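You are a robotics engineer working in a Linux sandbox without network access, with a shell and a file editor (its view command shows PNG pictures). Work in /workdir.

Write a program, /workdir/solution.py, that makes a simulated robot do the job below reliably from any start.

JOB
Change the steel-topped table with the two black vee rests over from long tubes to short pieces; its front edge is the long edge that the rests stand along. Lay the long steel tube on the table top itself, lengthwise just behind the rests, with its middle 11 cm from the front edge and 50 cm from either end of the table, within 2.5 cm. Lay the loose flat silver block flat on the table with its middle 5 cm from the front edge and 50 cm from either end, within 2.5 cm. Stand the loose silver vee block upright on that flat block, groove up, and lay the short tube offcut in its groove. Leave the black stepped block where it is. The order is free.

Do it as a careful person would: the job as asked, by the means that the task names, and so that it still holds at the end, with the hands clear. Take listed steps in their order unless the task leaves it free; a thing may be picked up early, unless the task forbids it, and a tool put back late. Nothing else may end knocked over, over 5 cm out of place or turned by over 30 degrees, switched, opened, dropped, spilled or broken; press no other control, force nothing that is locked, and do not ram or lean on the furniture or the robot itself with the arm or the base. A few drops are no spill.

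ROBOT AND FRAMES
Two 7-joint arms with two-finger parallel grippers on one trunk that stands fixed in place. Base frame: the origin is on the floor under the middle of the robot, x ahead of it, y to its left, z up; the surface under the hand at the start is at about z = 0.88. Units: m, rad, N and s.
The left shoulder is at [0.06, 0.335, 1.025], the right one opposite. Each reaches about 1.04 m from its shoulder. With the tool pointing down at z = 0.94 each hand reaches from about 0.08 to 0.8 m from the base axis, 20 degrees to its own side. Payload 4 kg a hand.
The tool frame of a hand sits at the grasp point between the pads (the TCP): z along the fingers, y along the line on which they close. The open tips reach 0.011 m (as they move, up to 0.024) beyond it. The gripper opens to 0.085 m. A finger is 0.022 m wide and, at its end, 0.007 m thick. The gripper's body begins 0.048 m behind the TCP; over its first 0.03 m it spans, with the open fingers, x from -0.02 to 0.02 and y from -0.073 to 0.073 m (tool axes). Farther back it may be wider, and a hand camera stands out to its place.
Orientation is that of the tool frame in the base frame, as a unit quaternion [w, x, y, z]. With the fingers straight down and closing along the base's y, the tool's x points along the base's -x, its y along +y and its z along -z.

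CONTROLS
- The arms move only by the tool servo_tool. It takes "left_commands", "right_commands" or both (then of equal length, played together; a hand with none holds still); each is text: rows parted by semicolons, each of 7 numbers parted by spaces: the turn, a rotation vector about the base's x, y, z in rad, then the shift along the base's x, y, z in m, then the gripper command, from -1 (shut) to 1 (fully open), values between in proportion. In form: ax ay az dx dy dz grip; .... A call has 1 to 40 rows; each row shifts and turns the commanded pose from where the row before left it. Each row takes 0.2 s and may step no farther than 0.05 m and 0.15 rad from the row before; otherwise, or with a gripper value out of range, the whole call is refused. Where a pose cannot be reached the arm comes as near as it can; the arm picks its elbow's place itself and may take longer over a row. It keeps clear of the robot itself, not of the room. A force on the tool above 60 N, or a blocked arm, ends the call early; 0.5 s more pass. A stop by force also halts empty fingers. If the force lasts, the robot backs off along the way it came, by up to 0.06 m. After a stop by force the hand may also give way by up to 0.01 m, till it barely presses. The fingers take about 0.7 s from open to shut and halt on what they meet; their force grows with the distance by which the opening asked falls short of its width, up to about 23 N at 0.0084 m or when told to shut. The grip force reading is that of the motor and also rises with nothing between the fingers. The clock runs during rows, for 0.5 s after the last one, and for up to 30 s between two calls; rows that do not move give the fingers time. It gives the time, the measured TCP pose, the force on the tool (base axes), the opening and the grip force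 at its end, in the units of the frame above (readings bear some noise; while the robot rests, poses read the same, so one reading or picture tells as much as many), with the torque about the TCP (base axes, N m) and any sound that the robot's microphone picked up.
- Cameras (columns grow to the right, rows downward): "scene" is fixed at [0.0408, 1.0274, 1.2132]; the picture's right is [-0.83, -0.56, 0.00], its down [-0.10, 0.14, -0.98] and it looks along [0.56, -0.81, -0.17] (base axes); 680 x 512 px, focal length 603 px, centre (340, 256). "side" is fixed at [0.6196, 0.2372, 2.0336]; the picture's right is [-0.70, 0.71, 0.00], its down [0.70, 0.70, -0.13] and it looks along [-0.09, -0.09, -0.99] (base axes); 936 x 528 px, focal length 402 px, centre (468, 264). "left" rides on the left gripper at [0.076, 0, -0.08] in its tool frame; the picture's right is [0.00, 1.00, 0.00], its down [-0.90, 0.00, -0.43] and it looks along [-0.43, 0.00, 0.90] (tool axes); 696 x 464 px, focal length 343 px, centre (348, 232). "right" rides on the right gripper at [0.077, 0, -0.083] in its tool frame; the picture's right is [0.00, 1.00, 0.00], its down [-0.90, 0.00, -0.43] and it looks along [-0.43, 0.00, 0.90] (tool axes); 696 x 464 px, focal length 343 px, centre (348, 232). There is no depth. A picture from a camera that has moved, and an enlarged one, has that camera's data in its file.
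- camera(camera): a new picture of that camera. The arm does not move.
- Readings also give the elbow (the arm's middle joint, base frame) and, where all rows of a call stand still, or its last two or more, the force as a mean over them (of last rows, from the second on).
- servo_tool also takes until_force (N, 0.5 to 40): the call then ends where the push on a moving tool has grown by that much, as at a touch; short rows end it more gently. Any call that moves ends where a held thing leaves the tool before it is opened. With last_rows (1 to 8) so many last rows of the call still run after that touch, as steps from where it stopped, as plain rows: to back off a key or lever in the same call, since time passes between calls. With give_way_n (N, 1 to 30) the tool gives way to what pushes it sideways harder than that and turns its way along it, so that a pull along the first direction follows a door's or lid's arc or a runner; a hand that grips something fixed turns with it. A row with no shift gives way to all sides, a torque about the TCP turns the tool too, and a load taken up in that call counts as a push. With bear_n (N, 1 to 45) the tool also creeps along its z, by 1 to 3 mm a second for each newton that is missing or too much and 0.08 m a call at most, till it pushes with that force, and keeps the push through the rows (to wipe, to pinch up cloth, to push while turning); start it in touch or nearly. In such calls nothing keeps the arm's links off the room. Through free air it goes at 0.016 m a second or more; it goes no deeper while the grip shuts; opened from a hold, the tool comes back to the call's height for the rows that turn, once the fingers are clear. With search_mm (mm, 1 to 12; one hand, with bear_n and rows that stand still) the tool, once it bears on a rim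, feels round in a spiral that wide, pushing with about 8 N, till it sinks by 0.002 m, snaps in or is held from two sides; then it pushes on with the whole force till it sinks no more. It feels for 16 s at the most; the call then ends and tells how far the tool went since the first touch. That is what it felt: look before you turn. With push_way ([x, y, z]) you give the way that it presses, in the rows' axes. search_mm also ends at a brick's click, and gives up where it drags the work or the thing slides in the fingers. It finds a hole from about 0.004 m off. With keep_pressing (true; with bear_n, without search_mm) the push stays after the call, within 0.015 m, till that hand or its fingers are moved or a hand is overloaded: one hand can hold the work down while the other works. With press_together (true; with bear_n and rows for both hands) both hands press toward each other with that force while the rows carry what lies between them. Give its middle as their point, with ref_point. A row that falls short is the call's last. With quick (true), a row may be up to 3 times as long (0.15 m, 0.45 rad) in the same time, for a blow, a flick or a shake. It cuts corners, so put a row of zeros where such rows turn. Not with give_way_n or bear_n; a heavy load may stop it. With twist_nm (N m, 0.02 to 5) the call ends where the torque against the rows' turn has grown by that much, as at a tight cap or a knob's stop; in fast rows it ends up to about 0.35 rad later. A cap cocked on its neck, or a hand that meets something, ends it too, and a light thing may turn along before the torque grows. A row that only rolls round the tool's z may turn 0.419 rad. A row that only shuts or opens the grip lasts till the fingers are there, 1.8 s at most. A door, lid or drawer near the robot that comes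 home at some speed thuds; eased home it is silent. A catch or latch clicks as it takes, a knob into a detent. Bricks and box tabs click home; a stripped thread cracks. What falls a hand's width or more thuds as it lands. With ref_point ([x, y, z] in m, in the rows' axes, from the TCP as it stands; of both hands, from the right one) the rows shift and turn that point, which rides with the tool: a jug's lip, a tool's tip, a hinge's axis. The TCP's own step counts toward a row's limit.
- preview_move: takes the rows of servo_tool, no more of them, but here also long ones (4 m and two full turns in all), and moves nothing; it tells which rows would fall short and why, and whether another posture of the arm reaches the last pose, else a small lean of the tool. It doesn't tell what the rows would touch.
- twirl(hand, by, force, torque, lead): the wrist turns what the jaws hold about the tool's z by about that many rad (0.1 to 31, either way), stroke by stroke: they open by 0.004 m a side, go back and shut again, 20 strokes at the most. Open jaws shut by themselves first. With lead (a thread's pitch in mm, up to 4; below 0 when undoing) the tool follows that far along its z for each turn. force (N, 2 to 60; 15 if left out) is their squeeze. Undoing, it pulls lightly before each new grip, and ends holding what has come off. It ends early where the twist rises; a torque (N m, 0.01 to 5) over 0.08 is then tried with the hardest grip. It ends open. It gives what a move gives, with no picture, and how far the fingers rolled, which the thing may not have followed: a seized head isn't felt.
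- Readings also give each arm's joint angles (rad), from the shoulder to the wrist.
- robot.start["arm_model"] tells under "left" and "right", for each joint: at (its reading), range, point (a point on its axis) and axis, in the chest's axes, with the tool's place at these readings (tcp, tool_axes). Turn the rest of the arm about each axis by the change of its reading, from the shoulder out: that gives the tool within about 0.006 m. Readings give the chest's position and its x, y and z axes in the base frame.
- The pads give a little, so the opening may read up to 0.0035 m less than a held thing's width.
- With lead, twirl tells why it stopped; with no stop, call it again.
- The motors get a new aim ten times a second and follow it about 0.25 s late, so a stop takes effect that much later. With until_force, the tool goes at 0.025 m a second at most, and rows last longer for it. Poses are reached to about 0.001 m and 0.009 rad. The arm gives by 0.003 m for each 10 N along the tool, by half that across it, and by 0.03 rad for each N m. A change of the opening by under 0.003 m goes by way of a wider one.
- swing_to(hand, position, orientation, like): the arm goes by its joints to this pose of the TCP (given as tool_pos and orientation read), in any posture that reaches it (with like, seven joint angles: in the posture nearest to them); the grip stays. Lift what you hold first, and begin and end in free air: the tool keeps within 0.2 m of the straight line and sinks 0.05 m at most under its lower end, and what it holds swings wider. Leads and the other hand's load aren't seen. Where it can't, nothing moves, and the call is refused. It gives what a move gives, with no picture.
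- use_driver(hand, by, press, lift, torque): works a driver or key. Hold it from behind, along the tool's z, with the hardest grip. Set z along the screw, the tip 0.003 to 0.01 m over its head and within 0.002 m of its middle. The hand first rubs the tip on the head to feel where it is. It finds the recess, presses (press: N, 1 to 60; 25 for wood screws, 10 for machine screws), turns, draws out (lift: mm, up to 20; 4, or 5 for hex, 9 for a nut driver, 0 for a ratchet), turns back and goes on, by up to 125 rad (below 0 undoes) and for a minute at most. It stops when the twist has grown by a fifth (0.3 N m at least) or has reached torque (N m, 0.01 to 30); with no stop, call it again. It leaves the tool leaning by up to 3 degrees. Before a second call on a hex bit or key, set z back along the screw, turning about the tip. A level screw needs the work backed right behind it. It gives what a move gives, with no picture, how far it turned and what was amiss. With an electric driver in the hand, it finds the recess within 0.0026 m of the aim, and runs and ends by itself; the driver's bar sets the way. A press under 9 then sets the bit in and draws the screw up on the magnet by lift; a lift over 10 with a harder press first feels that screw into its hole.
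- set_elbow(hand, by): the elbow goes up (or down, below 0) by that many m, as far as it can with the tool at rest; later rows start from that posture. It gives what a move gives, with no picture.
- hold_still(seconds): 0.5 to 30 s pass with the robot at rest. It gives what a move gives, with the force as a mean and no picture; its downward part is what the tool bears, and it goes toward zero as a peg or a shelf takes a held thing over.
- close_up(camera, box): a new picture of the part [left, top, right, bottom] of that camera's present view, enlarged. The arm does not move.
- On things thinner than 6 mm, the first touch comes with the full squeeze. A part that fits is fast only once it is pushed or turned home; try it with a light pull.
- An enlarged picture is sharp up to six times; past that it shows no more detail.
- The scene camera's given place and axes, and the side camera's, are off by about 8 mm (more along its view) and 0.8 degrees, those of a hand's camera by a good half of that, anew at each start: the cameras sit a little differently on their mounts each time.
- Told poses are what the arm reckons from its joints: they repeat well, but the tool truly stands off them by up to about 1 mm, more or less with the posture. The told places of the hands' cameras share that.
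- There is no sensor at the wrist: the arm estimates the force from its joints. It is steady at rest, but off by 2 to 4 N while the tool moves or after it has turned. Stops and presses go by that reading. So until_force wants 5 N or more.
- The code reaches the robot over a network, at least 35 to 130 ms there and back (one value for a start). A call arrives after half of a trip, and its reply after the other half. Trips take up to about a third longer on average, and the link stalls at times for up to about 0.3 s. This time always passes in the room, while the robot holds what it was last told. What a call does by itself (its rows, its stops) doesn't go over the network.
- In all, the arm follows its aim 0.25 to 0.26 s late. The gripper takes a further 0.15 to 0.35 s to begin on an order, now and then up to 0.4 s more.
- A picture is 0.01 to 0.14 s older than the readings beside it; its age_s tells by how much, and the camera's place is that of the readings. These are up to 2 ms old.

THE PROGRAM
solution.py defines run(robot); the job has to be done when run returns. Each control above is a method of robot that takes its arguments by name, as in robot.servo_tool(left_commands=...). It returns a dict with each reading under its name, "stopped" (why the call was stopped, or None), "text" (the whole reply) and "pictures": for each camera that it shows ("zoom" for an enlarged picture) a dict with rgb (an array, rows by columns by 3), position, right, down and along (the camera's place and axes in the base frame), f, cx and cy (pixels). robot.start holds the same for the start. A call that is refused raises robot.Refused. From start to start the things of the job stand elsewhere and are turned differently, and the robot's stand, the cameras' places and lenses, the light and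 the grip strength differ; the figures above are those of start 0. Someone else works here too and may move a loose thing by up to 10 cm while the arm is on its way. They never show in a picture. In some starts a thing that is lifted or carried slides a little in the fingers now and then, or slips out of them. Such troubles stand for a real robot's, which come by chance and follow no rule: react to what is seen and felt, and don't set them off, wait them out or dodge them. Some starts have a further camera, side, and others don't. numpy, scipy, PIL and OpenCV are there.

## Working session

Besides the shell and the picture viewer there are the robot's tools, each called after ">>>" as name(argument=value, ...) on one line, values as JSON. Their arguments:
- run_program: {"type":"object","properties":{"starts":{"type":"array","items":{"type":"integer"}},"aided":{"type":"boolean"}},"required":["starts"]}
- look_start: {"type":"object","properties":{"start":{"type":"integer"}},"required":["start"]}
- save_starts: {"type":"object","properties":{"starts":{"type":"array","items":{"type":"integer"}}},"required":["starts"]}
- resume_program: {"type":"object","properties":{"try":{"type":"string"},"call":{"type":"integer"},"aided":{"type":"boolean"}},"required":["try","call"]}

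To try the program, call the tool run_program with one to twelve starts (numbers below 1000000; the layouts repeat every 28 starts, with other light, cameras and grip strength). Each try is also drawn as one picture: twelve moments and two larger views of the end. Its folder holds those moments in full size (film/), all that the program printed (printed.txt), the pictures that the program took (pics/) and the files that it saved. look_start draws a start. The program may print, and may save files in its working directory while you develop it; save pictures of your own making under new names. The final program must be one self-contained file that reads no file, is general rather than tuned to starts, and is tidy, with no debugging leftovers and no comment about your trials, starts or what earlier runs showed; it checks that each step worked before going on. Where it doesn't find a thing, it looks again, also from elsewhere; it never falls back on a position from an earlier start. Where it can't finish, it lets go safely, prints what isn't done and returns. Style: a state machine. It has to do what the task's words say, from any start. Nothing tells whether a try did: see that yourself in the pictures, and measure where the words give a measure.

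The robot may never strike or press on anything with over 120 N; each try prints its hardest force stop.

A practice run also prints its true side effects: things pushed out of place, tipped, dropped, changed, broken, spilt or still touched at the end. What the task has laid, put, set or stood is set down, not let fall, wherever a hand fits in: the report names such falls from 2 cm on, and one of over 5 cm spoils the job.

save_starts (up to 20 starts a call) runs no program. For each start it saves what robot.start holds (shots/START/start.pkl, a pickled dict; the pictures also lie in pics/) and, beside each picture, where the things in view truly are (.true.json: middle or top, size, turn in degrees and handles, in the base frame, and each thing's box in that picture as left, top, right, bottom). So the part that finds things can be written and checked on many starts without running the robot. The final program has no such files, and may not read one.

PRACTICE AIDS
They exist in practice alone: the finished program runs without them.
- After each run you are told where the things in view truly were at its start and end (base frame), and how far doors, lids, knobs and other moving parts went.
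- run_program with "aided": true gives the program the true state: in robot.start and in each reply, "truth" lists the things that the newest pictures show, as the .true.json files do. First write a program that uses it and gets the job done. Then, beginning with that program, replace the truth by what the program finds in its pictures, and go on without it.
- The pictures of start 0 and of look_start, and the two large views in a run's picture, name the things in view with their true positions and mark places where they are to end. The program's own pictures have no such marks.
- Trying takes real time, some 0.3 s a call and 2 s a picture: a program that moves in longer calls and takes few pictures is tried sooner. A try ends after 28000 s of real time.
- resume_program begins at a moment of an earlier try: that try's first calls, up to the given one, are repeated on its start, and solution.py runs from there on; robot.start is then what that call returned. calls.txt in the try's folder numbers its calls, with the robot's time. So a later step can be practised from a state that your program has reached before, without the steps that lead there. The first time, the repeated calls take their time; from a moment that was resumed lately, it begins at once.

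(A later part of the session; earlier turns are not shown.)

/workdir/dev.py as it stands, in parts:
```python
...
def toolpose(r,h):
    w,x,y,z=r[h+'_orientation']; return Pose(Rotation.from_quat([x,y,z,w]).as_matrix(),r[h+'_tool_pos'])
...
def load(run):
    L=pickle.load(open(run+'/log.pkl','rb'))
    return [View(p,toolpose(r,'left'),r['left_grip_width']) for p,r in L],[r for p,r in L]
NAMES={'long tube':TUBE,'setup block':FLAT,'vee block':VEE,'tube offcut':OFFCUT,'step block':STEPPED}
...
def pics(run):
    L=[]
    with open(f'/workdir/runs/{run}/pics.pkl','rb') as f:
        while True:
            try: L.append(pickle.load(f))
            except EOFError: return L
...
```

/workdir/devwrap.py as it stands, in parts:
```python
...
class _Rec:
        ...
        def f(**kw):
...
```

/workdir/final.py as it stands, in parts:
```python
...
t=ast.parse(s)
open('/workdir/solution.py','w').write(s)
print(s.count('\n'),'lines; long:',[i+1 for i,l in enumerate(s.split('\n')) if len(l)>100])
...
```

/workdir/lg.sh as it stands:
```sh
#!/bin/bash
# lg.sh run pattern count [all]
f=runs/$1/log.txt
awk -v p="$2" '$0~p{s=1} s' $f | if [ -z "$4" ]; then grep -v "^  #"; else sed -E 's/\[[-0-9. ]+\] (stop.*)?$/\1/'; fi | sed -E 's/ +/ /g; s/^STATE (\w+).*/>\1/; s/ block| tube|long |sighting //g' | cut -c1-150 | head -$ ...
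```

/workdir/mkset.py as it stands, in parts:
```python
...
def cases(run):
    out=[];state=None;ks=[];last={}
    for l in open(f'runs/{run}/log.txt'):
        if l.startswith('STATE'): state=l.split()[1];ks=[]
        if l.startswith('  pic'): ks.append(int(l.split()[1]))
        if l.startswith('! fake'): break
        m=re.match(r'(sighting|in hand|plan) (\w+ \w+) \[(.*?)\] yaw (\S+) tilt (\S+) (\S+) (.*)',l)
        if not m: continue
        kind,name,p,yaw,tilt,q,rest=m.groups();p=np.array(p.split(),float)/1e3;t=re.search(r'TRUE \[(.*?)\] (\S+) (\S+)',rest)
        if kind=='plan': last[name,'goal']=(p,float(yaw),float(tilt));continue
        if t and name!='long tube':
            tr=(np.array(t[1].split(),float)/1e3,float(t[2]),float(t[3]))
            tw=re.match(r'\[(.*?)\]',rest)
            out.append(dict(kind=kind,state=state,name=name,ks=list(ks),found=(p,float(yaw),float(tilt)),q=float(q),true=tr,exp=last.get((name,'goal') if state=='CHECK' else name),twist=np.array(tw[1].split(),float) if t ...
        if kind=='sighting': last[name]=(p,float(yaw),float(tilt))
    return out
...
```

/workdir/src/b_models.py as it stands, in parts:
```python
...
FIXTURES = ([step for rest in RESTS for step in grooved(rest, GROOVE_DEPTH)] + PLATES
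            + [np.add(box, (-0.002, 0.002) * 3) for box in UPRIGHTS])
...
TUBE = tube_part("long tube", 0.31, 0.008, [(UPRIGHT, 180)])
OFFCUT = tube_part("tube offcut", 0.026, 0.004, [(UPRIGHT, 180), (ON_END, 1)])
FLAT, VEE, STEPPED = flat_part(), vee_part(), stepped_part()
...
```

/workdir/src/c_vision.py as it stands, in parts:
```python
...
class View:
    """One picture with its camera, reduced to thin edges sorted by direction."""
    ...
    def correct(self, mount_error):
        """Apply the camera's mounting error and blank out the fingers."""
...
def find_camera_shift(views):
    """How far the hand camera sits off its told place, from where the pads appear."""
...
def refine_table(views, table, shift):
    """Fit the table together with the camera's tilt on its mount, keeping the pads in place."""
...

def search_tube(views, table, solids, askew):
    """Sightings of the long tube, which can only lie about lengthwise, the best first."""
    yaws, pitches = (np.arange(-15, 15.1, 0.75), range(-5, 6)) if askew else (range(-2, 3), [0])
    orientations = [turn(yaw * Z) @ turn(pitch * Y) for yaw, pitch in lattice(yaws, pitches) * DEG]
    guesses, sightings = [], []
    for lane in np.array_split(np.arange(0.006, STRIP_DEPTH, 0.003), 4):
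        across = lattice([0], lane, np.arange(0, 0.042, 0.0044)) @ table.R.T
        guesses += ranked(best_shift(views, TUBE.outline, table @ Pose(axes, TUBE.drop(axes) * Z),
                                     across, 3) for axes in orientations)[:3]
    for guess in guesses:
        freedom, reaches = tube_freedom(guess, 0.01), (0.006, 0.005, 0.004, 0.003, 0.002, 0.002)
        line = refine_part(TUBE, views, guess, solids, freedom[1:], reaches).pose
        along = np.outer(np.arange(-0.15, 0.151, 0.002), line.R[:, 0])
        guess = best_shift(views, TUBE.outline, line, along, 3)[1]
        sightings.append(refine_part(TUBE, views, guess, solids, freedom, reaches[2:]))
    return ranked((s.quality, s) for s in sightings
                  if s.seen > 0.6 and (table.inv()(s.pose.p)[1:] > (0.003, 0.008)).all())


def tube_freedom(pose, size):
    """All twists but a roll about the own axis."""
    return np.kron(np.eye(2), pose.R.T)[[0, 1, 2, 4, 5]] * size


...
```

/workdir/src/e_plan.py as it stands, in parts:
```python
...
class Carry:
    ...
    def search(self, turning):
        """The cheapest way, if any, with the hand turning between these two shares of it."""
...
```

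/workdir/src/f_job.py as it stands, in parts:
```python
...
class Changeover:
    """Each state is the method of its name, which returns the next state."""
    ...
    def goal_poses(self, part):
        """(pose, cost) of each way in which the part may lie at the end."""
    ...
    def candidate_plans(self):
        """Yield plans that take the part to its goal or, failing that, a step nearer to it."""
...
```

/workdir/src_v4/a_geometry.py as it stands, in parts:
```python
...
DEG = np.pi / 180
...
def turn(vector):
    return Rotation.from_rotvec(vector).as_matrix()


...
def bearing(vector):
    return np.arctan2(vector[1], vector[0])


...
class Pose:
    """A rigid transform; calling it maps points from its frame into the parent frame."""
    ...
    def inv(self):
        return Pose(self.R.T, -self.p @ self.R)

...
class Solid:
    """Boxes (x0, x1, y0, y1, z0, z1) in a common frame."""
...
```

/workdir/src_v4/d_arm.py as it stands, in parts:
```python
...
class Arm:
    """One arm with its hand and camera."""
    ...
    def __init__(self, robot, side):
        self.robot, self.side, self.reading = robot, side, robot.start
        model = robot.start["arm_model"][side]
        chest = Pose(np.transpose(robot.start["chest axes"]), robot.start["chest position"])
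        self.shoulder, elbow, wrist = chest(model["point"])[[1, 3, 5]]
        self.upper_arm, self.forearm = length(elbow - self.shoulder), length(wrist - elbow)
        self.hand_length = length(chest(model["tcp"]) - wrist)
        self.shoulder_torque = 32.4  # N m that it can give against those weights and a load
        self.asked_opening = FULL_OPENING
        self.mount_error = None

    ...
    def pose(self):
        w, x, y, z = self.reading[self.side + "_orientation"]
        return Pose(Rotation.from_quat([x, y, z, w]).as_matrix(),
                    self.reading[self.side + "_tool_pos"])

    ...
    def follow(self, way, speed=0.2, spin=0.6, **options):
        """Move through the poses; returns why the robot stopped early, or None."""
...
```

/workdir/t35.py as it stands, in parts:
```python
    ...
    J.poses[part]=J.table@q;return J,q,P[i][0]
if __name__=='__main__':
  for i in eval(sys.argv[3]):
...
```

```bash
cd /workdir && for s in 108 109 110 112 113; do echo "== $s"; grep -E "^STATE|^!|^plan|blocked|no way|heard|REFUSED" runs/021_start$s/log.txt | sed -E 's/^STATE (\w+) ?(.*)/\1/; s/^plan (.*) pick.*pull [0-9.]+ ?(park)?/\n  PLAN \1 \2/; s/ +/ /g; s/.*heard: /heard:/' | tr '\n' '~' | sed 's/~~/\n/g; s/~/ /g' | cut -c1-330; echo; done; ./lg.sh 021_start113 "STATE APPROACH" 60 all | cut -c1-200
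```

```text
== 108
ORIENT SURVEY CHOOSE APPROACH
 PLAN long tube [ 0. 97.5 12.5] yaw 0.0 tilt 0  GRIP LIFT CARRY AIM SET_DOWN RELEASE CHECK CHOOSE REVIEW APPROACH
 PLAN flat block [ 0. 38. 12.5] yaw 180.0 tilt 0  GRIP LIFT CARRY RELEASE CHECK CHOOSE SEARCH CHOOSE APPROACH
 PLAN flat block [ 0. 38. 12.5] yaw 180.0 tilt 0  GRIP LIFT CARRY AIM SET_DOWN RELEASE CHECK CHOOSE REVIEW APPROACH
 PLAN vee block [-0.4 38.2 47.5] yaw -89.8 tilt 0  GRIP LIFT CARRY AIM SET_DOWN RELEASE CHECK CHOOSE REVIEW APPROACH
 PLAN tube offcut [-1.4 39.5 68.7] yaw 90.4 tilt 0  GRIP LIFT CARRY AIM SET_DOWN RELEASE CHECK CHOOSE INSPECT WITHDRAW 

== 109
ORIENT SURVEY CHOOSE APPROACH
 PLAN long tube [-0. 97.5 12.5] yaw 0.0 tilt 0  GRIP LIFT CARRY AIM SET_DOWN RELEASE CHECK CHOOSE SEARCH CHOOSE REVIEW APPROACH
 PLAN flat block [ 0. 38. 12.5] yaw 180.0 tilt 0  GRIP LIFT CARRY AIM SET_DOWN RELEASE CHECK CHOOSE REVIEW APPROACH
 PLAN vee block [-0.9 38.7 47.5] yaw 90.4 tilt 0  GRIP LIFT CARRY AIM SET_DOWN RELEASE CHECK CHOOSE REVIEW APPROACH
 PLAN tube offcut [-1. 41. 68.7] yaw -89.3 tilt 0  GRIP LIFT CARRY AIM SET_DOWN RELEASE CHECK CHOOSE INSPECT WITHDRAW 

== 110
ORIENT SURVEY CHOOSE APPROACH
 PLAN long tube [ 0. 97.5 12.5] yaw -0.0 tilt 0  GRIP LIFT CARRY AIM SET_DOWN RELEASE CHECK CHOOSE REVIEW APPROACH
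 PLAN flat block [ 0. 50. 12.5] yaw -0.0 tilt 0  GRIP LIFT CARRY RELEASE CHECK CHOOSE SEARCH CHOOSE APPROACH
 PLAN flat block [-290. 42. 12.5] yaw -0.0 tilt 0 park GRIP LIFT CARRY AIM SET_DOWN RELEASE CHECK CHOOSE REVIEW APPROACH
 PLAN flat block [ 0. 50. 12.5] yaw -0.0 tilt 0  GRIP LIFT CARRY AIM SET_DOWN RELEASE CHECK CHOOSE REVIEW APPROACH
 PLAN vee block [-0.5 51.1 47.5] yaw -90.0 tilt 0  GRIP LIFT CARRY AIM SET_DOWN RELEASE CHECK CHOOSE REVIEW APPROACH
 PLAN tube offcut [-0.2 53.2 68.7] yaw 90.1 tilt 30  GRIP LIFT CARRY AIM SET_DOWN RELEASE CHECK CHOOSE INSPECT WITHDRAW 

== 112
ORIENT SURVEY CHOOSE APPROACH
 PLAN long tube [ 0. 97.5 12.5] yaw 0.0 tilt 0  GRIP LIFT CARRY AIM SET_DOWN RELEASE CHECK CHOOSE SEARCH CHOOSE REVIEW APPROACH
 PLAN flat block [ 0. 50. 12.5] yaw 0.0 tilt 0  GRIP LIFT CARRY AIM SET_DOWN RELEASE CHECK CHOOSE REVIEW APPROACH
 PLAN vee block [ 0.1 51.1 47.5] yaw 90.2 tilt 0  GRIP LIFT CARRY AIM SET_DOWN RELEASE CHECK CHOOSE REVIEW APPROACH
 PLAN tube offcut [ 0.1 51.4 68.7] yaw -89.5 tilt 30  GRIP LIFT CARRY AIM SET_DOWN RELEASE CHECK CHOOSE INSPECT WITHDRAW 

== 113
ORIENT SURVEY CHOOSE APPROACH
 PLAN long tube [ 0. 97.5 12.5] yaw 0.0 tilt 0  GRIP LIFT CARRY AIM SET_DOWN RELEASE CHECK CHOOSE REVIEW APPROACH
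 PLAN flat block [ 0. 50. 12.5] yaw 0.0 tilt 0  GRIP LIFT CARRY AIM SET_DOWN RELEASE CHECK CHOOSE REVIEW APPROACH
 PLAN vee block [ 0.9 50.3 47.5] yaw -89.8 tilt 0  GRIP LIFT CARRY AIM SET_DOWN RELEASE CHECK CHOOSE SEARCH CHOOSE SEARCH CHOOSE APPROACH
 PLAN vee block [110. 29. 22.5] yaw 135.0 tilt 0 park GRIP LIFT CARRY AIM SET_DOWN RELEASE CHECK CHOOSE REVIEW APPROACH
 PLAN flat block [ 0. 50. 12.5] yaw 180.0 tilt 0  GRIP LIFT CARRY AIM SET_DOWN RELEASE CHECK CHOOSE REVIEW APPROACH
 PLAN vee block [-0.3 51.7 47.5] yaw 90.1 tilt 0  GRIP LIFT CARRY AIM SET_DOWN RELEASE CHECK CHOOSE REVIEW APPROACH
 PLAN tube offcut [-0.6 52.5 68.7] yaw 90.1 tilt 0  GRIP LIFT CARRY AIM SET_DOWN RELEASE CHECK CHOOSE INSPECT WITHDRAW 

>APPROACH plan tube [ 0. 97.5 12.5] yaw 0.0 tilt 0 pick [ 0.1 60. 53. ] yaw 180.0 tilt 0 0.025 0.047 pull 0.0 
 #28 servo 55.8 [-67. 5.7 201.7] F [4.0, -1.4, -5.5] w 0.0473 0.0 
 #29 servo 59.0 [ -0.4 59.5 123.3] F [4.0, 0.5, -5.9] w 0.0473 0.0  pic 8
tube [ 0.1 59.9 36.4] yaw -0.0 tilt 0 0.89 0.3
>GRIP  #31 servo 60.5 [ -0.1 60.7 123.3] F [2.8, -1.2, -4.9] w 0.0473 0.0 
 #32 servo 65.3 [ 0.3 60. 53.6] F [1.7, -0.7, 0.1] w 0.0473 0.0 
 #33 servo 67.0 [ 0.2 59.8 53.8] F [1.1, -0.1, 0.5] w 0.0248 24.6 
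>LIFT  #34 servo 68.7 [-0.2 60.8 82.6] F [1.7, -0.3, -8.9] w 0.0248 25.1 
lifted 0.0005
>CARRY  #35 servo 70.7 [ 0.4 99.4 59.1] F [0.5, 0.0, -9.2] w 0.0248 24.8 
>AIM >SET_DOWN  #36 servo 72.5 [ -0.3 100.7 49.1] F [-0.9, 0.4, -8.8] w 0.0248 25.0 
 #37 servo 74.3 [ 0.3 97.9 38.9] F [-0.2, -0.9, -6.1] w 0.0248 24.8 
 #38 servo 76.4 [-0.6 97.6 27.8] F [-1.2, 0.4, -3.8] w 0.0248 24.3 
 #39 servo 77.9 [-0.6 97.6 27.8] F [2.7, 0.4, -5.8] w 0.0248 24.7 stopped in row 4 (left hand): the force on the tool changed by as much as was asked;
left 0.0007
>RELEASE  #40 servo 79.3 [-0.7 97.7 28.1] F [0.1, 0.6, -0.9] w 0.0316 0.0 
 #41 servo 81.3 [ 0.1 97.7 97.8] F [1.5, 0.4, -2.1] w 0.0316 0.2 
>CHECK  #43 servo 85.6 [ 39.8 47.2 219.9] F [1.1, 1.1, -2.7] w 0.0316 0.1 
 #44 servo 87.2 [ 39.9 47.3 219.7] F [0.9, 0.6, -2.2] w 0.0852 0.1  pic 9
 #47 servo 90.7 [268.9 37.1 220.7] F [0.5, 0.0, -2.6] w 0.0852 0.1  pic 10
 #50 servo 95.3 [-207.8 65.7 217.6] F [1.7, 0.6, -3.6] w 0.0852 0.1  pic 11
tube [-1.2 97.3 10.6] yaw -0.0 tilt 0 0.79 1.7
>CHOOSE >REVIEW  #53 servo 99.1 [-281.4 2.6 187. ] F [1.1, -1.1, -2.2] w 0.0852 0.0  pic 12
 #56 servo 101.9 [-305.2 -89.3 165.8] F [-0.4, -0.6, -2.5] w 0.0852 0.0  pic 13
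flat [-369.9 60.1 12.5] yaw 90.0 tilt 0 0.83 2.0
stepped [-459.1 50. 25. ] yaw 0.4 tilt 0 0.8 1.2
>APPROACH plan flat [ 0. 50. 12.5] yaw 0.0 tilt 0 pick [-367.2 60.1 21.6] yaw 180.0 tilt 30 0.075 0.085 pull 0.04 
 #60 servo 109.4 [-327.4 60.4 91.7] F [-0.5, -0.3, -2.2] w 0.0852 0.0  pic 14
flat [-369.6 60. 12.5] yaw 89.8 tilt 0 0.84 1.0
>GRIP  #62 servo 110.9 [-326.6 59.7 91.7] F [-1.5, -0.3, -2.5] w 0.0852 0.2 
 #63 servo 116.4 [-366.2 59.8 21.5] F [2.7, 0.4, -0.1] w 0.0852 0.1 
 #64 servo 118.1 [-366. 60.2 21.8] F [0.6, 1.1, 0.5] w 0.0748 24.6 
>LIFT  #65 servo 120.3 [-331.4 39.8 22. ] F [2.8, 3.1, -3.1] w 0.0748 24.7 
 #66 servo 122.1 [-331.8 39.7 42.3] F [1.1, -0.2, -7.8] w 0.0748 24.7 
lifted -0.0007 pic 15
in hand flat [-334.3 39.7 30.9] yaw 89.8 tilt 0 0.97 [-0.0012 0. 0.0019 0. 0.0054 -0. ]
>CARRY  #68 servo 128.4 [-0.1 48.2 44.6] F [0.9, 0.0, -7.2] w 0.0748 24.9 
>AIM 
```

```bash
cd /workdir && ./lg.sh 021_start113 "STATE CARRY flat" 130 all | cut -c1-210
```

```text
>CARRY  #68 servo 128.4 [-0.1 48.2 44.6] F [0.9, 0.0, -7.2] w 0.0748 24.9 
>AIM pic 16
in hand flat [-0.2 50.6 30.3] yaw 0.1 tilt 0 0.93 [-0.0016 -0. 0.0024 0. -0.0062 -0. ]
share 1 lift 0.0
 #70 servo 130.0 [ 0.1 47.3 44.5] F [2.5, 0.9, -8.9] w 0.0748 24.2 
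>SET_DOWN  #71 servo 132.2 [ 0.5 47.5 27.9] F [0.1, -2.5, 3.0] w 0.0748 25.4 
left 0.0011
>RELEASE  #72 servo 134.6 [ 0.6 46.8 28. ] F [1.1, -1.7, 0.6] w 0.0816 0.1 
 #73 servo 136.8 [ 0. 7. 95.] F [0.7, -2.3, 1.1] w 0.0816 0.0 
>CHECK pic 17
flat [ 0.9 50.3 12.5] yaw 0.2 tilt 0 0.89 1.0
 #75 set_e 138.2 [ 0.1 6.9 94.7] F [-0.1, -2.3, 1.0] w 0.0816 0.1 
>CHOOSE >REVIEW  #77 servo 142.1 [355. 36.6 212.4] F [-0.2, 0.5, 1.4] w 0.0852 0.0  pic 18
 #80 servo 144.9 [270.7 118.9 223.1] F [-0.7, -0.8, 1.9] w 0.0852 0.1  pic 19
vee [361.2 111. 22.5] yaw 146.8 tilt 0 0.75 2.0
tube offcut [451.3 67.9 12.5] yaw 70.9 tilt 0 0.8 2.0
>APPROACH  #82 set_e 146.8 [270.8 118.9 223.1] F [0.5, 1.1, 2.3] w 0.0852 0.1 
plan vee [ 0.9 50.3 47.5] yaw -89.8 tilt 0 pick [357.9 105.9 29.3] yaw 56.8 tilt 0 0.055 0.063 pull 0.0 
 #85 servo 162.2 [270.7 118.9 223.1] F [0.0, 0.2, 2.3] w 0.0631 0.1 
 #86 servo 165.4 [358.3 105. 98.7] F [-1.4, 0.6, 5.1] w 0.0631 0.1  pic 20
vee [361.2 111.1 22.5] yaw 146.7 tilt 0 0.85 1.0
>GRIP  #88 servo 167.0 [357.8 107. 99.5] F [-1.1, -0.1, 3.6] w 0.0631 0.1 
 #89 servo 171.8 [358.1 107.4 29.8] F [0.8, -1.1, 0.8] w 0.0631 0.0 
 #90 servo 173.7 [358.4 107.3 30. ] F [-0.4, -0.9, 2.9] w 0.0548 25.4 
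>LIFT  #91 servo 175.4 [358.1 106.6 49.6] F [0.7, 0.3, -7.9] w 0.0548 25.2 
lifted -0.0003 pic 21
in hand vee [360.4 110. 41.7] yaw 146.7 tilt 1 0.95 [-0.0018 0.0001 0.001 0. -0.011 -0. ]
>CARRY  #93 servo 183.8 [ 6. 50.3 76.9] F [0.3, -0.6, -8.0] w 0.0548 25.2 
>AIM pic 22
in hand vee [10.5 50.3 67.4] yaw -89.8 tilt 26 0.66 [-0.0086 -0. 0.0016 0. -0.4388 -0. ]
below flat [ 0.2 49. 12.5] yaw 0.3 tilt 0 0.5 0.6
share 0.5 lift 0.0
 #95 servo 186.0 [ 2. 50.1 77. ] F [0.4, -1.8, -8.9] w 0.0548 24.5 
>SET_DOWN  #96 servo 188.3 [ 1.2 50.6 64.8] F [-2.8, 0.0, -4.9] w 0.0548 24.7 stopped in row 8 (left hand): the force on the tool changed by as much as was aske
 #97 servo 190.1 [ 1.1 50. 64.8] F [-0.3, -0.8, -5.9] w 0.0548 24.4 stopped in row 6 (left hand): the force on the tool changed by as much as was aske
left 0.0068
>RELEASE  #98 servo 191.3 [ 1. 50.1 65. ] F [0.5, -0.2, -0.4] w 0.0616 0.0 
 #99 servo 193.3 [ 17.4 50.5 134.3] F [1.3, 0.6, -0.7] w 0.0619 0.1 
>CHECK pic 23
 #102 servo 198.1 [ 44.4 -9.8 238. ] F [1.5, 1.5, -2.5] w 0.0848 0.2  pic 24
 #105 servo 200.9 [ 73.3 103.9 247. ] F [0.3, 1.1, -1.3] w 0.0848 0.1  pic 25
vee [14. 52.2 47.5] yaw -90.3 tilt 0 0.43 3.0
>CHOOSE >SEARCH  #108 servo 204.1 [ 44. 9.1 210.7] F [0.5, -0.4, -2.2] w 0.0848 0.0  pic 26
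 #111 servo 206.9 [-73.5 18.1 219.8] F [1.2, -1.9, -0.7] w 0.0848 0.0  pic 27
 #114 servo 210.1 [ 75.4 121.8 219.7] F [1.7, 1.3, -0.9] w 0.0848 0.0  pic 28
 #117 servo 213.4 [115.6 -14.3 173.3] F [0.4, 0.1, -2.0] w 0.0848 0.1  pic 29
 #120 servo 216.5 [-12.9 -69. 194.5] F [-0.1, -1.0, -2.2] w 0.0848 0.0  pic 30
flat [ 7. 46.4 12.5] yaw -6.1 tilt 0 0.26 5.0
vee [18.5 50.2 25. ] yaw -89.7 tilt 90 0.6 5.0
>CHOOSE >SEARCH  #123 servo 234.1 [ 43.7 9.3 210.3] F [-1.1, -0.6, -1.5] w 0.0848 0.0  pic 31
 #126 servo 236.9 [-73. 18.1 220. ] F [-0.2, 0.1, -0.1] w 0.0848 0.1  pic 32
 #129 servo 240.1 [ 73.9 122. 220.2] F [-0.1, -0.6, -0.8] w 0.0848 0.0  pic 33
 #132 servo 243.4 [115.7 -15.2 173.6] F [1.0, -1.4, -1.0] w 0.0848 0.0  pic 34
 #135 servo 246.4 [-12.5 -68.1 193.8] F [-0.6, -0.6, -0.8] w 0.0848 0.0  pic 35
vee [18.3 49.9 25. ] yaw -89.6 tilt 90 0.61 5.0
flat [-42.2 49. 12.5] yaw -179.6 tilt 0 0.82 4.5
>CHOOSE >APPROACH plan vee [110. 29. 22.5] yaw 135.0 tilt 0 pick [13.9 49.8 48.1] yaw -179.6 tilt 30 0.055 0.077 pull 0.0 park
 #139 servo 264.8 [-12.4 -68.1 193.8] F [-0.1, -0.3, -0.7] w 0.0768 0.1 
 #140 servo 268.6 [-26.6 49.4 118.4] F [1.8, 0.3, 0.4] w 0.0768 0.1  pic 36
vee [17.9 49.7 25. ] yaw -89.7 tilt 90 0.89 0.8
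>GRIP  #142 servo 270.2 [-26.3 49.3 117.4] F [1.5, -0.4, 1.6] w 0.0768 0.1 
 #143 servo 275.4 [13.3 51.1 48.8] F [0.1, 0.8, -0.8] w 0.0768 0.1 
 #144 servo 277.1 [13.2 50.7 48.9] F [0.8, 1.2, -2.0] w 0.0552 24.5 
>LIFT  #145 servo 278.9 [12.3 51.1 92.8] F [-0.4, 1.7, -9.7] w 0.0552 24.8 
lifted -0.0006 pic 37
in hand vee [18.2 51. 68.2] yaw -89.6 tilt 89 0.81 [-0.0007 -0. 0.0021 0. -0.0142 0. ]
>CARRY  #147 servo 286.0 [93.9 12.3 52.8] F [-3.1, -1.2, -9.7] w 0.0552 24.6 
>AIM pic 38
in hand vee [111.1 29.2 46.5] yaw 135.0 tilt 0 0.89 [-0.0004 0.0002 -0.0002 -0. 0.0136 0. ]
share 1 lift 0.0
 #149 servo 287.5 [93.3 12.3 52.5] F [-2.4, -1.3, -10.2] w 0.0552 24.8 
>SET_DOWN  #150 servo 290.2 [92.1 11.9 27.9] F [0.4, -0.1, -6.3] w 0.0552 24.6 
 #151 servo 291.6 [92.2 11.9 27.9] F [-0.2, 1.4, -2.7] w 0.0552 24.8 stopped in row 4 (left hand): the force on the tool changed by as much as was ask
left -0.0009
>RELEASE  #152 servo 293.0 [92.5 11.9 28.3] F [-0.3, 1.5, 1.4] w 0.0619 0.0 
 #153 servo 295.4 [ 27. -54.6 82. ] F [-0.9, -1.1, 1.9] w 0.0619 0.1 
>CHECK pic 39
vee [109.3 29. 22.5] yaw 134.9 tilt 0 0.84 1.0
 #155 set_e 297.9 [ 27.5 -54.4 82.1] F [-1.2, 1.8, 0.1] w 0.0619 0.0 
>CHOOSE >REVIEW  #157 servo 303.2 [ 5.2 -7.4 201.8] F [1.3, 2.8, 1.3] w 0.0852 0.1  pic 40
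 #160 servo 306.0 [-111.1 -9. 212.2] F [0.6, 1.7, 1.4] w 0.0852 0.1 
```

```bash
cd /workdir && for s in 109 112; do ./lg.sh 021_start$s "STATE CHECK" 20 | cut -c1-200; done; ./lg.sh 020_start100 "STATE CHECK" 20 | cut -c1-200;  for s in 108 110; do ./lg.sh 021_start$s "STATE GRIP flat" 34 all | cut -c1-200; done
```

```text
>CHECK pic 9 pic 10 pic 11
tube [ 0.7 99.8 12.8] yaw 0.8 tilt 1 0.53 1.6
>CHOOSE >SEARCH pic 12 pic 13 pic 14 pic 15 pic 16 pic 17 pic 18 pic 19 pic 20
tube [ 0.2 97.5 11.5] yaw 0.0 tilt 0 0.77 4.9
>CHOOSE >REVIEW pic 21

>CHECK pic 9 pic 10 pic 11
tube [ 0.6 99.5 12.6] yaw 0.8 tilt 1 0.51 1.6
>CHOOSE >SEARCH pic 12 pic 13 pic 14 pic 15 pic 16 pic 17 pic 18 pic 19 pic 20
tube [-0.2 97.4 12. ] yaw 0.0 tilt 0 0.77 4.9
>CHOOSE >REVIEW pic 21

>CHECK pic 9 pic 10 pic 11
tube [ 0.1 99.6 13. ] yaw 0.8 tilt 1 0.54 1.7 TRUE [-1.3 98. 11.7] 0.0 0
>CHOOSE >SEARCH pic 12 pic 13 pic 14 pic 15 pic 16 pic 17 pic 18 pic 19 pic 20
tube [-0.5 97.5 11.3] yaw 0.0 tilt 0 0.72 5.0 TRUE [-1.3 98. 11.7] 0.0 0
>CHOOSE >REVIEW pic 21

>GRIP  #63 servo 113.5 [-325.5 40.8 96.6] F [0.7, -0.3, 0.0] w 0.0721 0.0 
 #64 servo 119.0 [-364.9 40.8 26.9] F [-0.2, -1.1, 1.0] w 0.0721 0.1 
 #65 servo 120.9 [-364.7 40.4 27.4] F [-1.9, -1.0, 2.2] w 0.05 35.7 
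>LIFT  #66 servo 122.9 [-335. 41.1 28. ] F [-1.3, -0.7, -4.0] w 0.05 35.7 
 #67 servo 124.5 [-334.5 39.9 47.9] F [0.5, -1.2, -6.4] w 0.05 35.0 
lifted -0.001 pic 15
in hand flat [-340.1 39.7 34.1] yaw -179.0 tilt 0 0.97 [ 0.0002 -0.0001 -0.0007 0. -0.0031 -0. ]
>CARRY  #69 servo 127.1 [-215.1 55.6 90.6] F [-0.7, -1.8, 0.6] w 0.0 28.0 stopped in row 7 (left hand): the held thing left the tool; the commanded pose is n
>RELEASE  #70 servo 129.4 [-176.6 53.8 161.1] F [-0.2, 0.1, 0.8] w 0.0 28.0 
>CHECK  #71 set_e 131.5 [-176.8 53.6 161.1] F [0.1, -0.6, 0.1] w 0.0 28.1 
>CHOOSE >SEARCH  #73 servo 136.0 [-200.3 17.9 210.8] F [0.0, -1.1, -1.1] w 0.0853 0.0  pic 16
 #76 servo 139.2 [-127.3 8.1 172.8] F [-0.3, 1.1, 1.0] w 0.0853 0.1  pic 17
 #79 servo 142.2 [-240.9 -68.1 193.9] F [0.0, 0.6, 0.6] w 0.0853 0.1  pic 18
 #82 servo 145.5 [-138.3 81.9 210.1] F [-1.6, -0.4, 0.0] w 0.0853 0.1  pic 19
 #85 servo 149.2 [-176.4 -69.2 149.2] F [-0.1, 1.1, 1.1] w 0.0853 0.0  pic 20
stepped [-459.6 50.1 25. ] yaw 0.9 tilt 0 0.82 1.0
flat [-314.7 43.8 12.5] yaw 166.9 tilt 0 0.77 5.0
>CHOOSE >APPROACH plan flat [ 0. 38. 12.5] yaw 180.0 tilt 0 pick [-310. 42.7 29.2] yaw 166.9 tilt 22 0.05 0.058 pull 0.0 
 #89 servo 163.9 [-176.4 -69.1 149. ] F [-0.6, 1.6, 1.1] w 0.0585 0.0 

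>GRIP  #62 servo 106.9 [-343. 52.1 91.4] F [-0.3, -0.7, -0.4] w 0.0852 0.2 
 #63 servo 112.3 [-381.7 66.3 21.5] F [-0.1, 0.8, 0.8] w 0.0852 0.1 
 #64 servo 114.0 [-381.9 66.4 22.4] F [0.9, 0.0, 0.6] w 0.0752 34.0 
>LIFT  #65 servo 116.0 [-355.8 51.9 22.4] F [-0.8, -0.4, -3.3] w 0.0752 34.2 
 #66 servo 117.6 [-356.1 50.1 42.7] F [-0.4, 1.1, -7.1] w 0.0752 33.7 
lifted -0.0012 pic 15
in hand flat [-356.8 50.4 31.8] yaw 71.4 tilt 0 0.98 [-0.0025 0.0001 0.0007 0. 0.0053 -0. ]
>CARRY  #68 servo 120.2 [-306.5 28.5 49.3] F [-0.2, -1.0, -0.4] w 0.0 27.5 stopped in row 8 (left hand): the held thing left the tool; the commanded pose is 
>RELEASE  #69 servo 122.4 [-285. -7.1 118.9] F [-0.1, -0.6, -1.0] w 0.0 27.2 
>CHECK >CHOOSE >SEARCH  #71 servo 125.6 [-273.7 26.2 207.2] F [-0.8, -0.4, 1.7] w 0.0852 0.1  pic 16
 #74 servo 128.5 [-199.5 19. 174. ] F [-1.3, -0.6, 0.3] w 0.0852 0.1  pic 17
 #77 servo 131.5 [-282.2 -85.5 172.8] F [-1.3, -0.1, -1.2] w 0.0852 0.0  pic 18
 #80 servo 134.6 [-215.4 93.5 207.6] F [-0.8, 1.0, -0.6] w 0.0852 0.0  pic 19
 #83 servo 138.0 [-377.7 -53.4 193.5] F [0.1, 0.3, 0.0] w 0.0852 0.0  pic 20
stepped [-458.7 49.9 25. ] yaw 0.0 tilt 0 0.77 4.6
flat [-331.9 52.4 12.5] yaw 67.2 tilt 0 0.78 5.0
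>CHOOSE >APPROACH  #85 set_e 148.6 [-377.5 -53.4 193.8] F [0.3, 0.9, -0.2] w 0.0852 0.2 
plan flat [-290. 42. 12.5] yaw -0.0 tilt 0 pick [-346.1 58.3 21.6] yaw 157.2 tilt 30 0.075 0.085 pull 0.0 park
 #88 servo 153.3 [-308.8 42. 92.2] F [-0.8, 1.2, 0.0] w 0.0852 0.0 
```

```bash
cd /workdir && export OMP_NUM_THREADS=1 && cat t25.py; python t25.py 021_start113:17,21,22,23; sed -n 88,100p runs/021_start113/calls.txt | cut -c1-200; ls runs/021_start113/film
```

```text
from dev import *
ims=[]
for a in sys.argv[1:]:
    run,ks=a.split(':');L=pics(run);ims+=[np.ascontiguousarray(L[int(k)][0]['rgb'][...,::-1]) for k in ks.split(',')];del L
while len(ims)%2: ims.append(ims[0]*0)
cv2.imwrite('/tmp/v.png',np.vstack([np.hstack(ims[i:i+2]) for i in range(0,len(ims),2)]))
88 167.0 s servo_tool
89 171.8 s servo_tool
90 173.7 s servo_tool
91 175.4 s servo_tool
92 175.5 s camera
93 183.8 s servo_tool
94 183.9 s camera
95 186.0 s servo_tool
96 188.3 s servo_tool
97 190.1 s servo_tool
98 191.3 s servo_tool
99 193.3 s servo_tool
100 193.5 s camera
00_0s.png
01_23s.png
02_60s.png
03_78s.png
04_97s.png
05_128s.png
06_161s.png
07_205s.png
08_246s.png
09_295s.png
10_367s.png
11_423s.png
```

View /tmp/v.png

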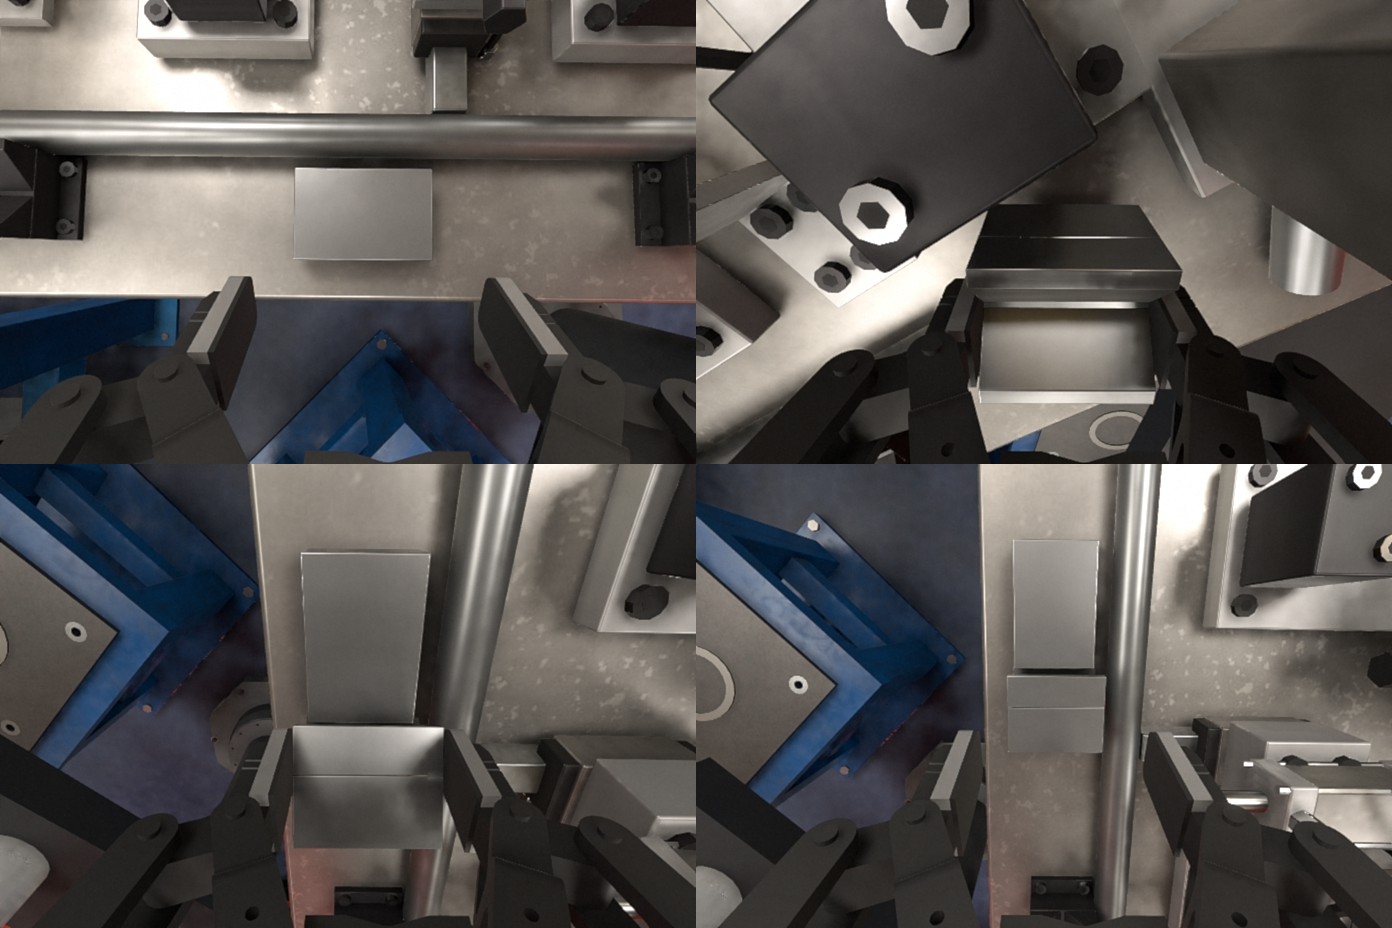

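```bash
cd /workdir && export OMP_NUM_THREADS=1 && cat > solution.py <<'E'
import numpy as np
def run(robot):
    r=robot.camera(camera='left')
    c=.5**.5;R=np.array([[-c,-c,0],[c,-c,0],[0,0,1]]);O=np.array([.5657,.2828,.88])
    print((R@(r.get('left_tool_pos',robot.start['left_tool_pos'])-O)*1e3).round())
    for t in r['truth']: print(t['name'],(R@(t.get('centre',t.get('top',O))-O)*1e3).round(),t.get('yaw'),t.get('tilt'))
E
cat > t39.py <<'E'
from dev import *
def setup2(run,idx):
    L=pics(run);mk=lambda k:View(L[k][0],toolpose(L[k][1],'left'),L[k][1]['left_grip_width']);V=[mk(k) for k in range(8)]
    p=[float(x) for x in re.search(r'table \[(.*?)\]',open(f'runs/{run}/log.txt').read())[1].split()]
    shift,q=find_camera_shift(V[:4])
    for v in V: v.correct(Pose(p=shift))
    T,M,q=refine_table(V,Pose(turn(-135*DEG*Z),p),shift);V=[mk(k) for k in idx]
    for v in V: v.correct(M)
    return V,T
if __name__=='__main__':
  import inspect
  src=open('src/c_vision.py').read();f=src[src.index('def search_tube'):src.index('def tube_freedom')];exec(f.replace('(0.003, 0.008)','(0.003, -1)'))
  for run in sys.argv[1:]:
    V,T=setup2(run,(9,10,11))
    print(run,[((T.inv()(s.pose.p)*1e3).round(1).tolist(),round(float(s.quality),2)) for s in search_tube(V,T,[Solid(FIXTURES,T)],False)[:3]])
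E
python t39.py 021_start109 021_start112 020_start100
```

```text
021_start109 [([0.4, 97.7, 7.5], 0.78), ([0.6, 99.8, 12.7], 0.53), ([52.7, 19.0, 14.2], 0.5)]
021_start112 [([0.1, 97.4, 7.7], 0.78), ([0.5, 99.4, 12.5], 0.5), ([52.7, 18.6, 13.1], 0.5)]
020_start100 [([-0.3, 97.3, 7.4], 0.76), ([0.2, 99.6, 12.8], 0.54), ([14.3, 16.4, 6.5], 0.53)]
```

>>> resume_program(try="021_start113", call=93, aided=true)

```text
start 113: the program ran to its end; ended at 184 s after 1 calls; force stops 0; side effects: v block tipped; v block is still touched; picture: runs/022_start113/film.png
truly, at the start (base frame, m): long tube middle [0.608, 0.241, 0.919], turned -135.0 degrees; transfer table top [0.615, 0.233, 0.88], turned -135.0 degrees; setup block middle [0.87, 0.502, 0.892], turned -45.0 degrees; vee block middle [0.389, -0.051, 0.902], turned 12.0 degrees; tube offcut middle [0.295, -0.084, 0.892], turned -64.0 degrees
truly, at the end (base frame, m): long tube middle [0.643, 0.223, 0.892], turned -135.0 degrees; transfer table top [0.615, 0.233, 0.88], turned -135.0 degrees; setup block middle [0.617, 0.265, 0.892], turned -135.0 degrees; vee block middle [0.583, 0.229, 0.926], turned 135.0 degrees; tube offcut middle [0.295, -0.084, 0.892], turned -64.0 degrees
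[ 6. 50. 77.]
long tube [-12.  97.  12.] -135.0 0
transfer table [ 0. 70.  0.] -135.0 None
setup block [-24.  49.  12.] -135.0 0
vee block [26. 50. 46.] 135.0 115
tube offcut [451.  68.  12.] -64.0 0
```

```bash
cd /workdir && export OMP_NUM_THREADS=1 && (cat src/*.py; cat <<'E'

def run(robot):
    np.set_printoptions(suppress=True)
    S=dict(robot.start);import pickle
    S0=pickle.loads(bytes.fromhex("@@"));robot.start={**S,**S0}
    J=Changeover.__new__(Changeover);J.robot=robot;J.arm=arm=Arm(robot,'left');J.barred=[];J.parking=False;J.grasp_counts=Counter()
    J.table=T=Pose(turn(-135*DEG*Z),[.5657,.2828,.88]);P=lambda p,y:T@Pose(turn(y*DEG*Z),np.array(p)/1e3)
    J.poses={TUBE:P([-1.2,97.3,10.6],0),FLAT:P([.9,50.3,12.5],.2),VEE:P([361.2,111,22.5],146.8),OFFCUT:P([451.3,67.9,12.5],70.9)}
    J.part=VEE;J.goals=J.goal_poses(VEE);p=next(J.candidate_plans());arm.asked_opening=0
    for w in p.way[1:]:
        arm.follow([w],speed=.2);r=robot.camera(camera='left');q=T.inv()@w@p.grasp.hold.inv()
        print((q.p*1e3).round(),round(bearing(q.R[:,0])/DEG),'|',*[f"{t['name'][:4]} {(T.inv()(t['centre'])*1e3).round()} t{t['tilt']}" for t in r['truth'] if t['name'] in('vee block','long tube')],arm.force)
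E
) > solution.py; python - <<'E'
import pickle
s=pickle.load(open('/workdir/shots/1/start.pkl','rb'));h=pickle.dumps({k:s[k] for k in ('arm_model','chest axes','chest position')}).hex()
t=open('/workdir/solution.py').read().replace('@@',h);open('/workdir/solution.py','w').write(t)
E
```

```text
(no output)
```

>>> resume_program(try="021_start113", call=92, aided=true)

```text
start 113: the program ran to its end; ended at 230 s after 70 calls; force stops 0; side effects: v block tipped; v block is still touched; picture: runs/023_start113/film.png
truly, at the start (base frame, m): long tube middle [0.608, 0.241, 0.919], turned -135.0 degrees; transfer table top [0.615, 0.233, 0.88], turned -135.0 degrees; setup block middle [0.87, 0.502, 0.892], turned -45.0 degrees; vee block middle [0.389, -0.051, 0.902], turned 12.0 degrees; tube offcut middle [0.295, -0.084, 0.892], turned -64.0 degrees
truly, at the end (base frame, m): long tube middle [0.635, 0.215, 0.892], turned -135.0 degrees; transfer table top [0.615, 0.233, 0.88], turned -135.0 degrees; setup block middle [0.601, 0.247, 0.892], turned -135.0 degrees; vee block middle [0.581, 0.226, 0.939], turned 135.0 degrees; tube offcut middle [0.295, -0.084, 0.892], turned -64.0 degrees
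-1. 97. 12.] t0 vee  [350.  57.  22.] t0 [ 0.8  0.5 11.6]
[349.  54.  56.] -162 | long [-1. 97. 12.] t0 vee  [346.  55.  26.] t1 [ 2.1 -0.4 -8.7]
[347.  54.  60.] -155 | long [-1. 97. 12.] t0 vee  [345.  57.  41.] t0 [  1.6   0.3 -10.3]
[346.  54.  60.] -149 | long [-1. 97. 12.] t0 vee  [344.  56.  41.] t0 [ 1.  -0.4 -8.7]
[344.  54.  56.] -143 | long [-1. 97. 12.] t0 vee  [343.  56.  37.] t1 [ 2.3  0.4 -8.3]
[343.  54.  56.] -136 | long [-1. 97. 12.] t0 vee  [342.  55.  34.] t7 [ 1.6  0.2 -9.2]
[341.  54.  60.] -130 | long [-1. 97. 12.] t0 vee  [339.  55.  39.] t7 [ 2.   0.  -9.9]
[340.  42.  56.] -123 | long [-1. 97. 12.] t0 vee  [339.  42.  35.] t7 [  2.3  -0.4 -10.3]
[339.  54.  42.] -117 | long [-1. 97. 12.] t0 vee  [338.  55.  24.] t4 [ 0.2 -1.1  0.3]
[338.  54.  42.] -110 | long [-1. 97. 12.] t0 vee  [334.  56.  22.] t0 [-1.9 -0.7  3.1]
[337.  54.  42.] -104 | long [-1. 97. 12.] t0 vee  [334.  55.  22.] t0 [ 0.4 -0.3  2.6]
[336.  42.  42.] -98 | long [-1. 97. 12.] t0 vee  [333.  43.  22.] t0 [ 2.8 -1.9  0.9]
[335.  42.  42.] -91 | long [-1. 97. 12.] t0 vee  [331.  40.  22.] t0 [ 3.2 -2.2  3.9]
[318.  42.  42.] -90 | long [-1. 97. 12.] t0 vee  [316.  41.  22.] t0 [ 0.8 -1.5  1.9]
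[297.  42.  50.] -90 | long [-1. 97. 12.] t0 vee  [293.  43.  28.] t0 [ 1.  -0.7 -9.6]
[276.  42.  65.] -90 | long [-1. 97. 12.] t0 vee  [273.  42.  44.] t0 [ 1.7  0.2 -8.9]
[254.  42.  80.] -90 | long [-1. 97. 12.] t0 vee  [252.  42.  60.] t0 [ 0.  -0.6 -8.1]
[233.  54.  85.] -90 | long [-1. 97. 12.] t0 vee  [238.  55.  60.] t27 [-0.9 -2.2 -7.7]
[212.  54.  85.] -90 | long [-1. 97. 12.] t0 vee  [229.  55.  64.] t58 [-2.2 -2.9  5.7]
[191.  54.  85.] -90 | long [-1. 97. 12.] t0 vee  [213.  55.  65.] t90 [ 0.3 -0.8  7.9]
[170.  54.  85.] -90 | long [-1. 97. 12.] t0 vee  [196.  54.  65.] t90 [-0.6 -4.5 11.7]
[149.  42.  80.] -90 | long [-1. 97. 12.] t0 vee  [169.  42.  63.] t113 [7.6 2.4 5.6]
[128.  42.  65.] -90 | long [-1. 97. 12.] t0 vee  [156.  39.  52.] t132 [6.6 3.3 1.1]
[107.  42.  59.] -90 | long [-1. 97. 12.] t0 vee  [142.  40.  44.] t132 [ -0.1  -0.5 -10.1]
[85. 42. 74.] -90 | long [-1. 97. 12.] t0 vee  [114.  42.  65.] t132 [ 2.   0.8 -9.1]
[64. 54. 79.] -90 | long [-1. 97. 12.] t0 vee  [92. 55. 70.] t132 [ 0.2 -0.1 -9.8]
[43. 54. 79.] -90 | long [-1. 97. 12.] t0 vee  [72. 54. 69.] t132 [ 1.2 -0.4 -9. ]
[22. 54. 74.] -90 | long [-1. 97. 12.] t0 vee  [51. 54. 65.] t132 [ 1.5 -0.9 -9.5]
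[ 1. 50. 68.] -90 | long [-1. 97. 12.] t0 vee  [29. 51. 59.] t132 [ 0.4  0.7 -8.4]
```

```bash
cd /workdir && head -12 runs/023_start113/printed.txt; export OMP_NUM_THREADS=1; cat > t40.py <<'E'
import glob,re,numpy as np
for name in ('vee block','flat block','tube offcut'):
  rows=[]
  for f in sorted(glob.glob('runs/0[12]*/log.txt')):
    if f<'runs/012': continue
    t=open(f).read()
    for seg in t.split('STATE GRIP ')[1:]:
        if not seg.startswith(name) or 'injected' in seg.split('STATE CHECK')[0]: continue
        seg=seg.split('STATE CHECK')[0];h=re.findall(r'in hand .*? tilt \d+ ([\d.]+) \[(.*?)\]',seg);g=re.findall(r' w ([\d.]+) ([\d.]+)',seg.split('STATE LIFT')[0])[-1]
        d=[np.array(x[1].split(),float) for x in h]
        rows.append((f[5:-8],float(g[0]),float(g[1]),[round(np.linalg.norm(x[:3])*1e3) for x in d],'STATE SET_DOWN' in seg))
  print(name,len(rows),'lift',sorted(r[3][0] for r in rows if r[3])[::-1][:25],'carry',sorted(r[3][1] for r in rows if len(r[3])>1)[::-1][:25])
  print([ (r[0][:3]+r[0][9:],round(r[1]*1e3),r[2],r[3]) for r in rows if not r[4] or max(r[3])>10])
  print('widths',np.unique([round(r[1]*200)*5 for r in rows],return_counts=True))
E
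python t40.py
```

```text
[360.  90.  42.] 153 | long [-1. 97. 12.] t0 vee  [360.  93.  22.] t0 [ 2.1 -0.3 -0.5]
[358.  66.  42.] 160 | long [-1. 97. 12.] t0 vee  [361.  69.  22.] t0 [ 3.6 -3.   1.2]
[357.  54.  42.] 166 | long [-1. 97. 12.] t0 vee  [357.  58.  22.] t0 [ 2.  -3.2  5. ]
[355.  54.  42.] 172 | long [-1. 97. 12.] t0 vee  [355.  56.  22.] t0 [ 2.9 -2.3 12.5]
[353.  54.  42.] 179 | long [-1. 97. 12.] t0 vee  [354.  56.  22.] t0 [ 1.5 -1.3 14.7]
[352.  54.  42.] -175 | long [-1. 97. 12.] t0 vee  [352.  57.  22.] t0 [ 0.7  0.6 14.6]
[350.  54.  42.] -168 | long [-1. 97. 12.] t0 vee  [350.  57.  22.] t0 [ 0.8  0.5 11.6]
[349.  54.  56.] -162 | long [-1. 97. 12.] t0 vee  [346.  55.  26.] t1 [ 2.1 -0.4 -8.7]
[347.  54.  60.] -155 | long [-1. 97. 12.] t0 vee  [345.  57.  41.] t0 [  1.6   0.3 -10.3]
[346.  54.  60.] -149 | long [-1. 97. 12.] t0 vee  [344.  56.  41.] t0 [ 1.  -0.4 -8.7]
[344.  54.  56.] -143 | long [-1. 97. 12.] t0 vee  [343.  56.  37.] t1 [ 2.3  0.4 -8.3]
[343.  54.  56.] -136 | long [-1. 97. 12.] t0 vee  [342.  55.  34.] t7 [ 1.6  0.2 -9.2]
vee block 90 lift [27, 24, 16, 8, 8, 7, 6, 5, 5, 5, 5, 4, 4, 4, 4, 4, 4, 4, 4, 3, 3, 3, 3, 3, 3] carry [15, 13, 9, 9, 8, 8, 8, 6, 6, 5, 4, 4, 4, 3, 3, 3, 3, 3, 2, 2, 2, 2, 2, 1, 1]
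[('01216', 50, 24.4, []), ('01221', 50, 42.4, []), ('01325', 50, 33.5, [4]), ('01327', 55, 22.8, []), ('01431', 50, 21.3, [1]), ('01438', 55, 30.0, [2]), ('01532', 58, 0.0, []), ('01532', 58, 0.0, []), ('01532', 58, 0.2, []), ('01532', 58, 0.1, []), ('01532', 58, 0.0, []), ('01532', 58, 0.0, []), ('01532', 58, 0.0, []), ('01532', 58, 0.0, []), ('01541', 55, 28.5, [2]), ('01643', 50, 34.2, [2, 13]), ('01649', 55, 19.3, [1, 15]), ('01657', 55, 20.5, [2]), ('01746', 50, 24.6, [24, 0]), ('01746', 55, 24.6, [16, 1]), ('01944', 50, 28.3, [27, 0])]
widths (array([45, 50, 55, 60]), array([ 1, 55, 26,  8]))
flat block 93 lift [24, 20, 13, 12, 12, 11, 11, 8, 6, 6, 5, 4, 4, 3, 3, 3, 3, 3, 3, 3, 3, 3, 3, 3, 3] carry [11, 10, 9, 9, 8, 7, 7, 7, 6, 6, 4, 4, 3, 2, 2, 2, 2, 2, 2, 2, 2, 2, 2, 1, 1]
[('01325', 50, 33.6, [24, 0]), ('01539', 50, 24.4, [1, 11]), ('01539', 50, 24.1, [12, 2]), ('01539', 50, 24.0, [13, 1]), ('01539', 50, 23.5, [11, 2]), ('01539', 50, 24.4, [11, 0]), ('01539', 50, 24.3, [12, 2]), ('01643', 50, 34.1, [20, 0]), ('020103', 75, 36.2, []), ('021108', 50, 35.7, [1]), ('021110', 75, 34.0, [3])]
widths (array([50, 75]), array([31, 62]))
tube offcut 65 lift [29, 28, 26, 26, 23, 21, 20, 18, 16, 15, 8, 3, 3, 3, 3, 3, 2, 2, 2, 2, 2, 2, 2, 2, 1] carry [6, 4, 3, 3, 2, 2, 2, 2, 2, 2, 2, 2, 1, 1, 1, 1, 1, 1, 1, 1, 1, 1, 1, 1, 1]
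[('01212', 52, 29.6, [28]), ('01213', 52, 42.6, [16]), ('01214', 52, 33.0, [29]), ('01215', 52, 44.6, [23]), ('01217', 52, 30.0, [26]), ('01219', 52, 24.9, [26]), ('01220', 52, 42.8, [21]), ('01221', 52, 42.5, [18]), ('01223', 52, 39.6, [15]), ('01739', 52, 24.4, [20, 0])]
widths (array([25, 50]), array([ 8, 57]))
```

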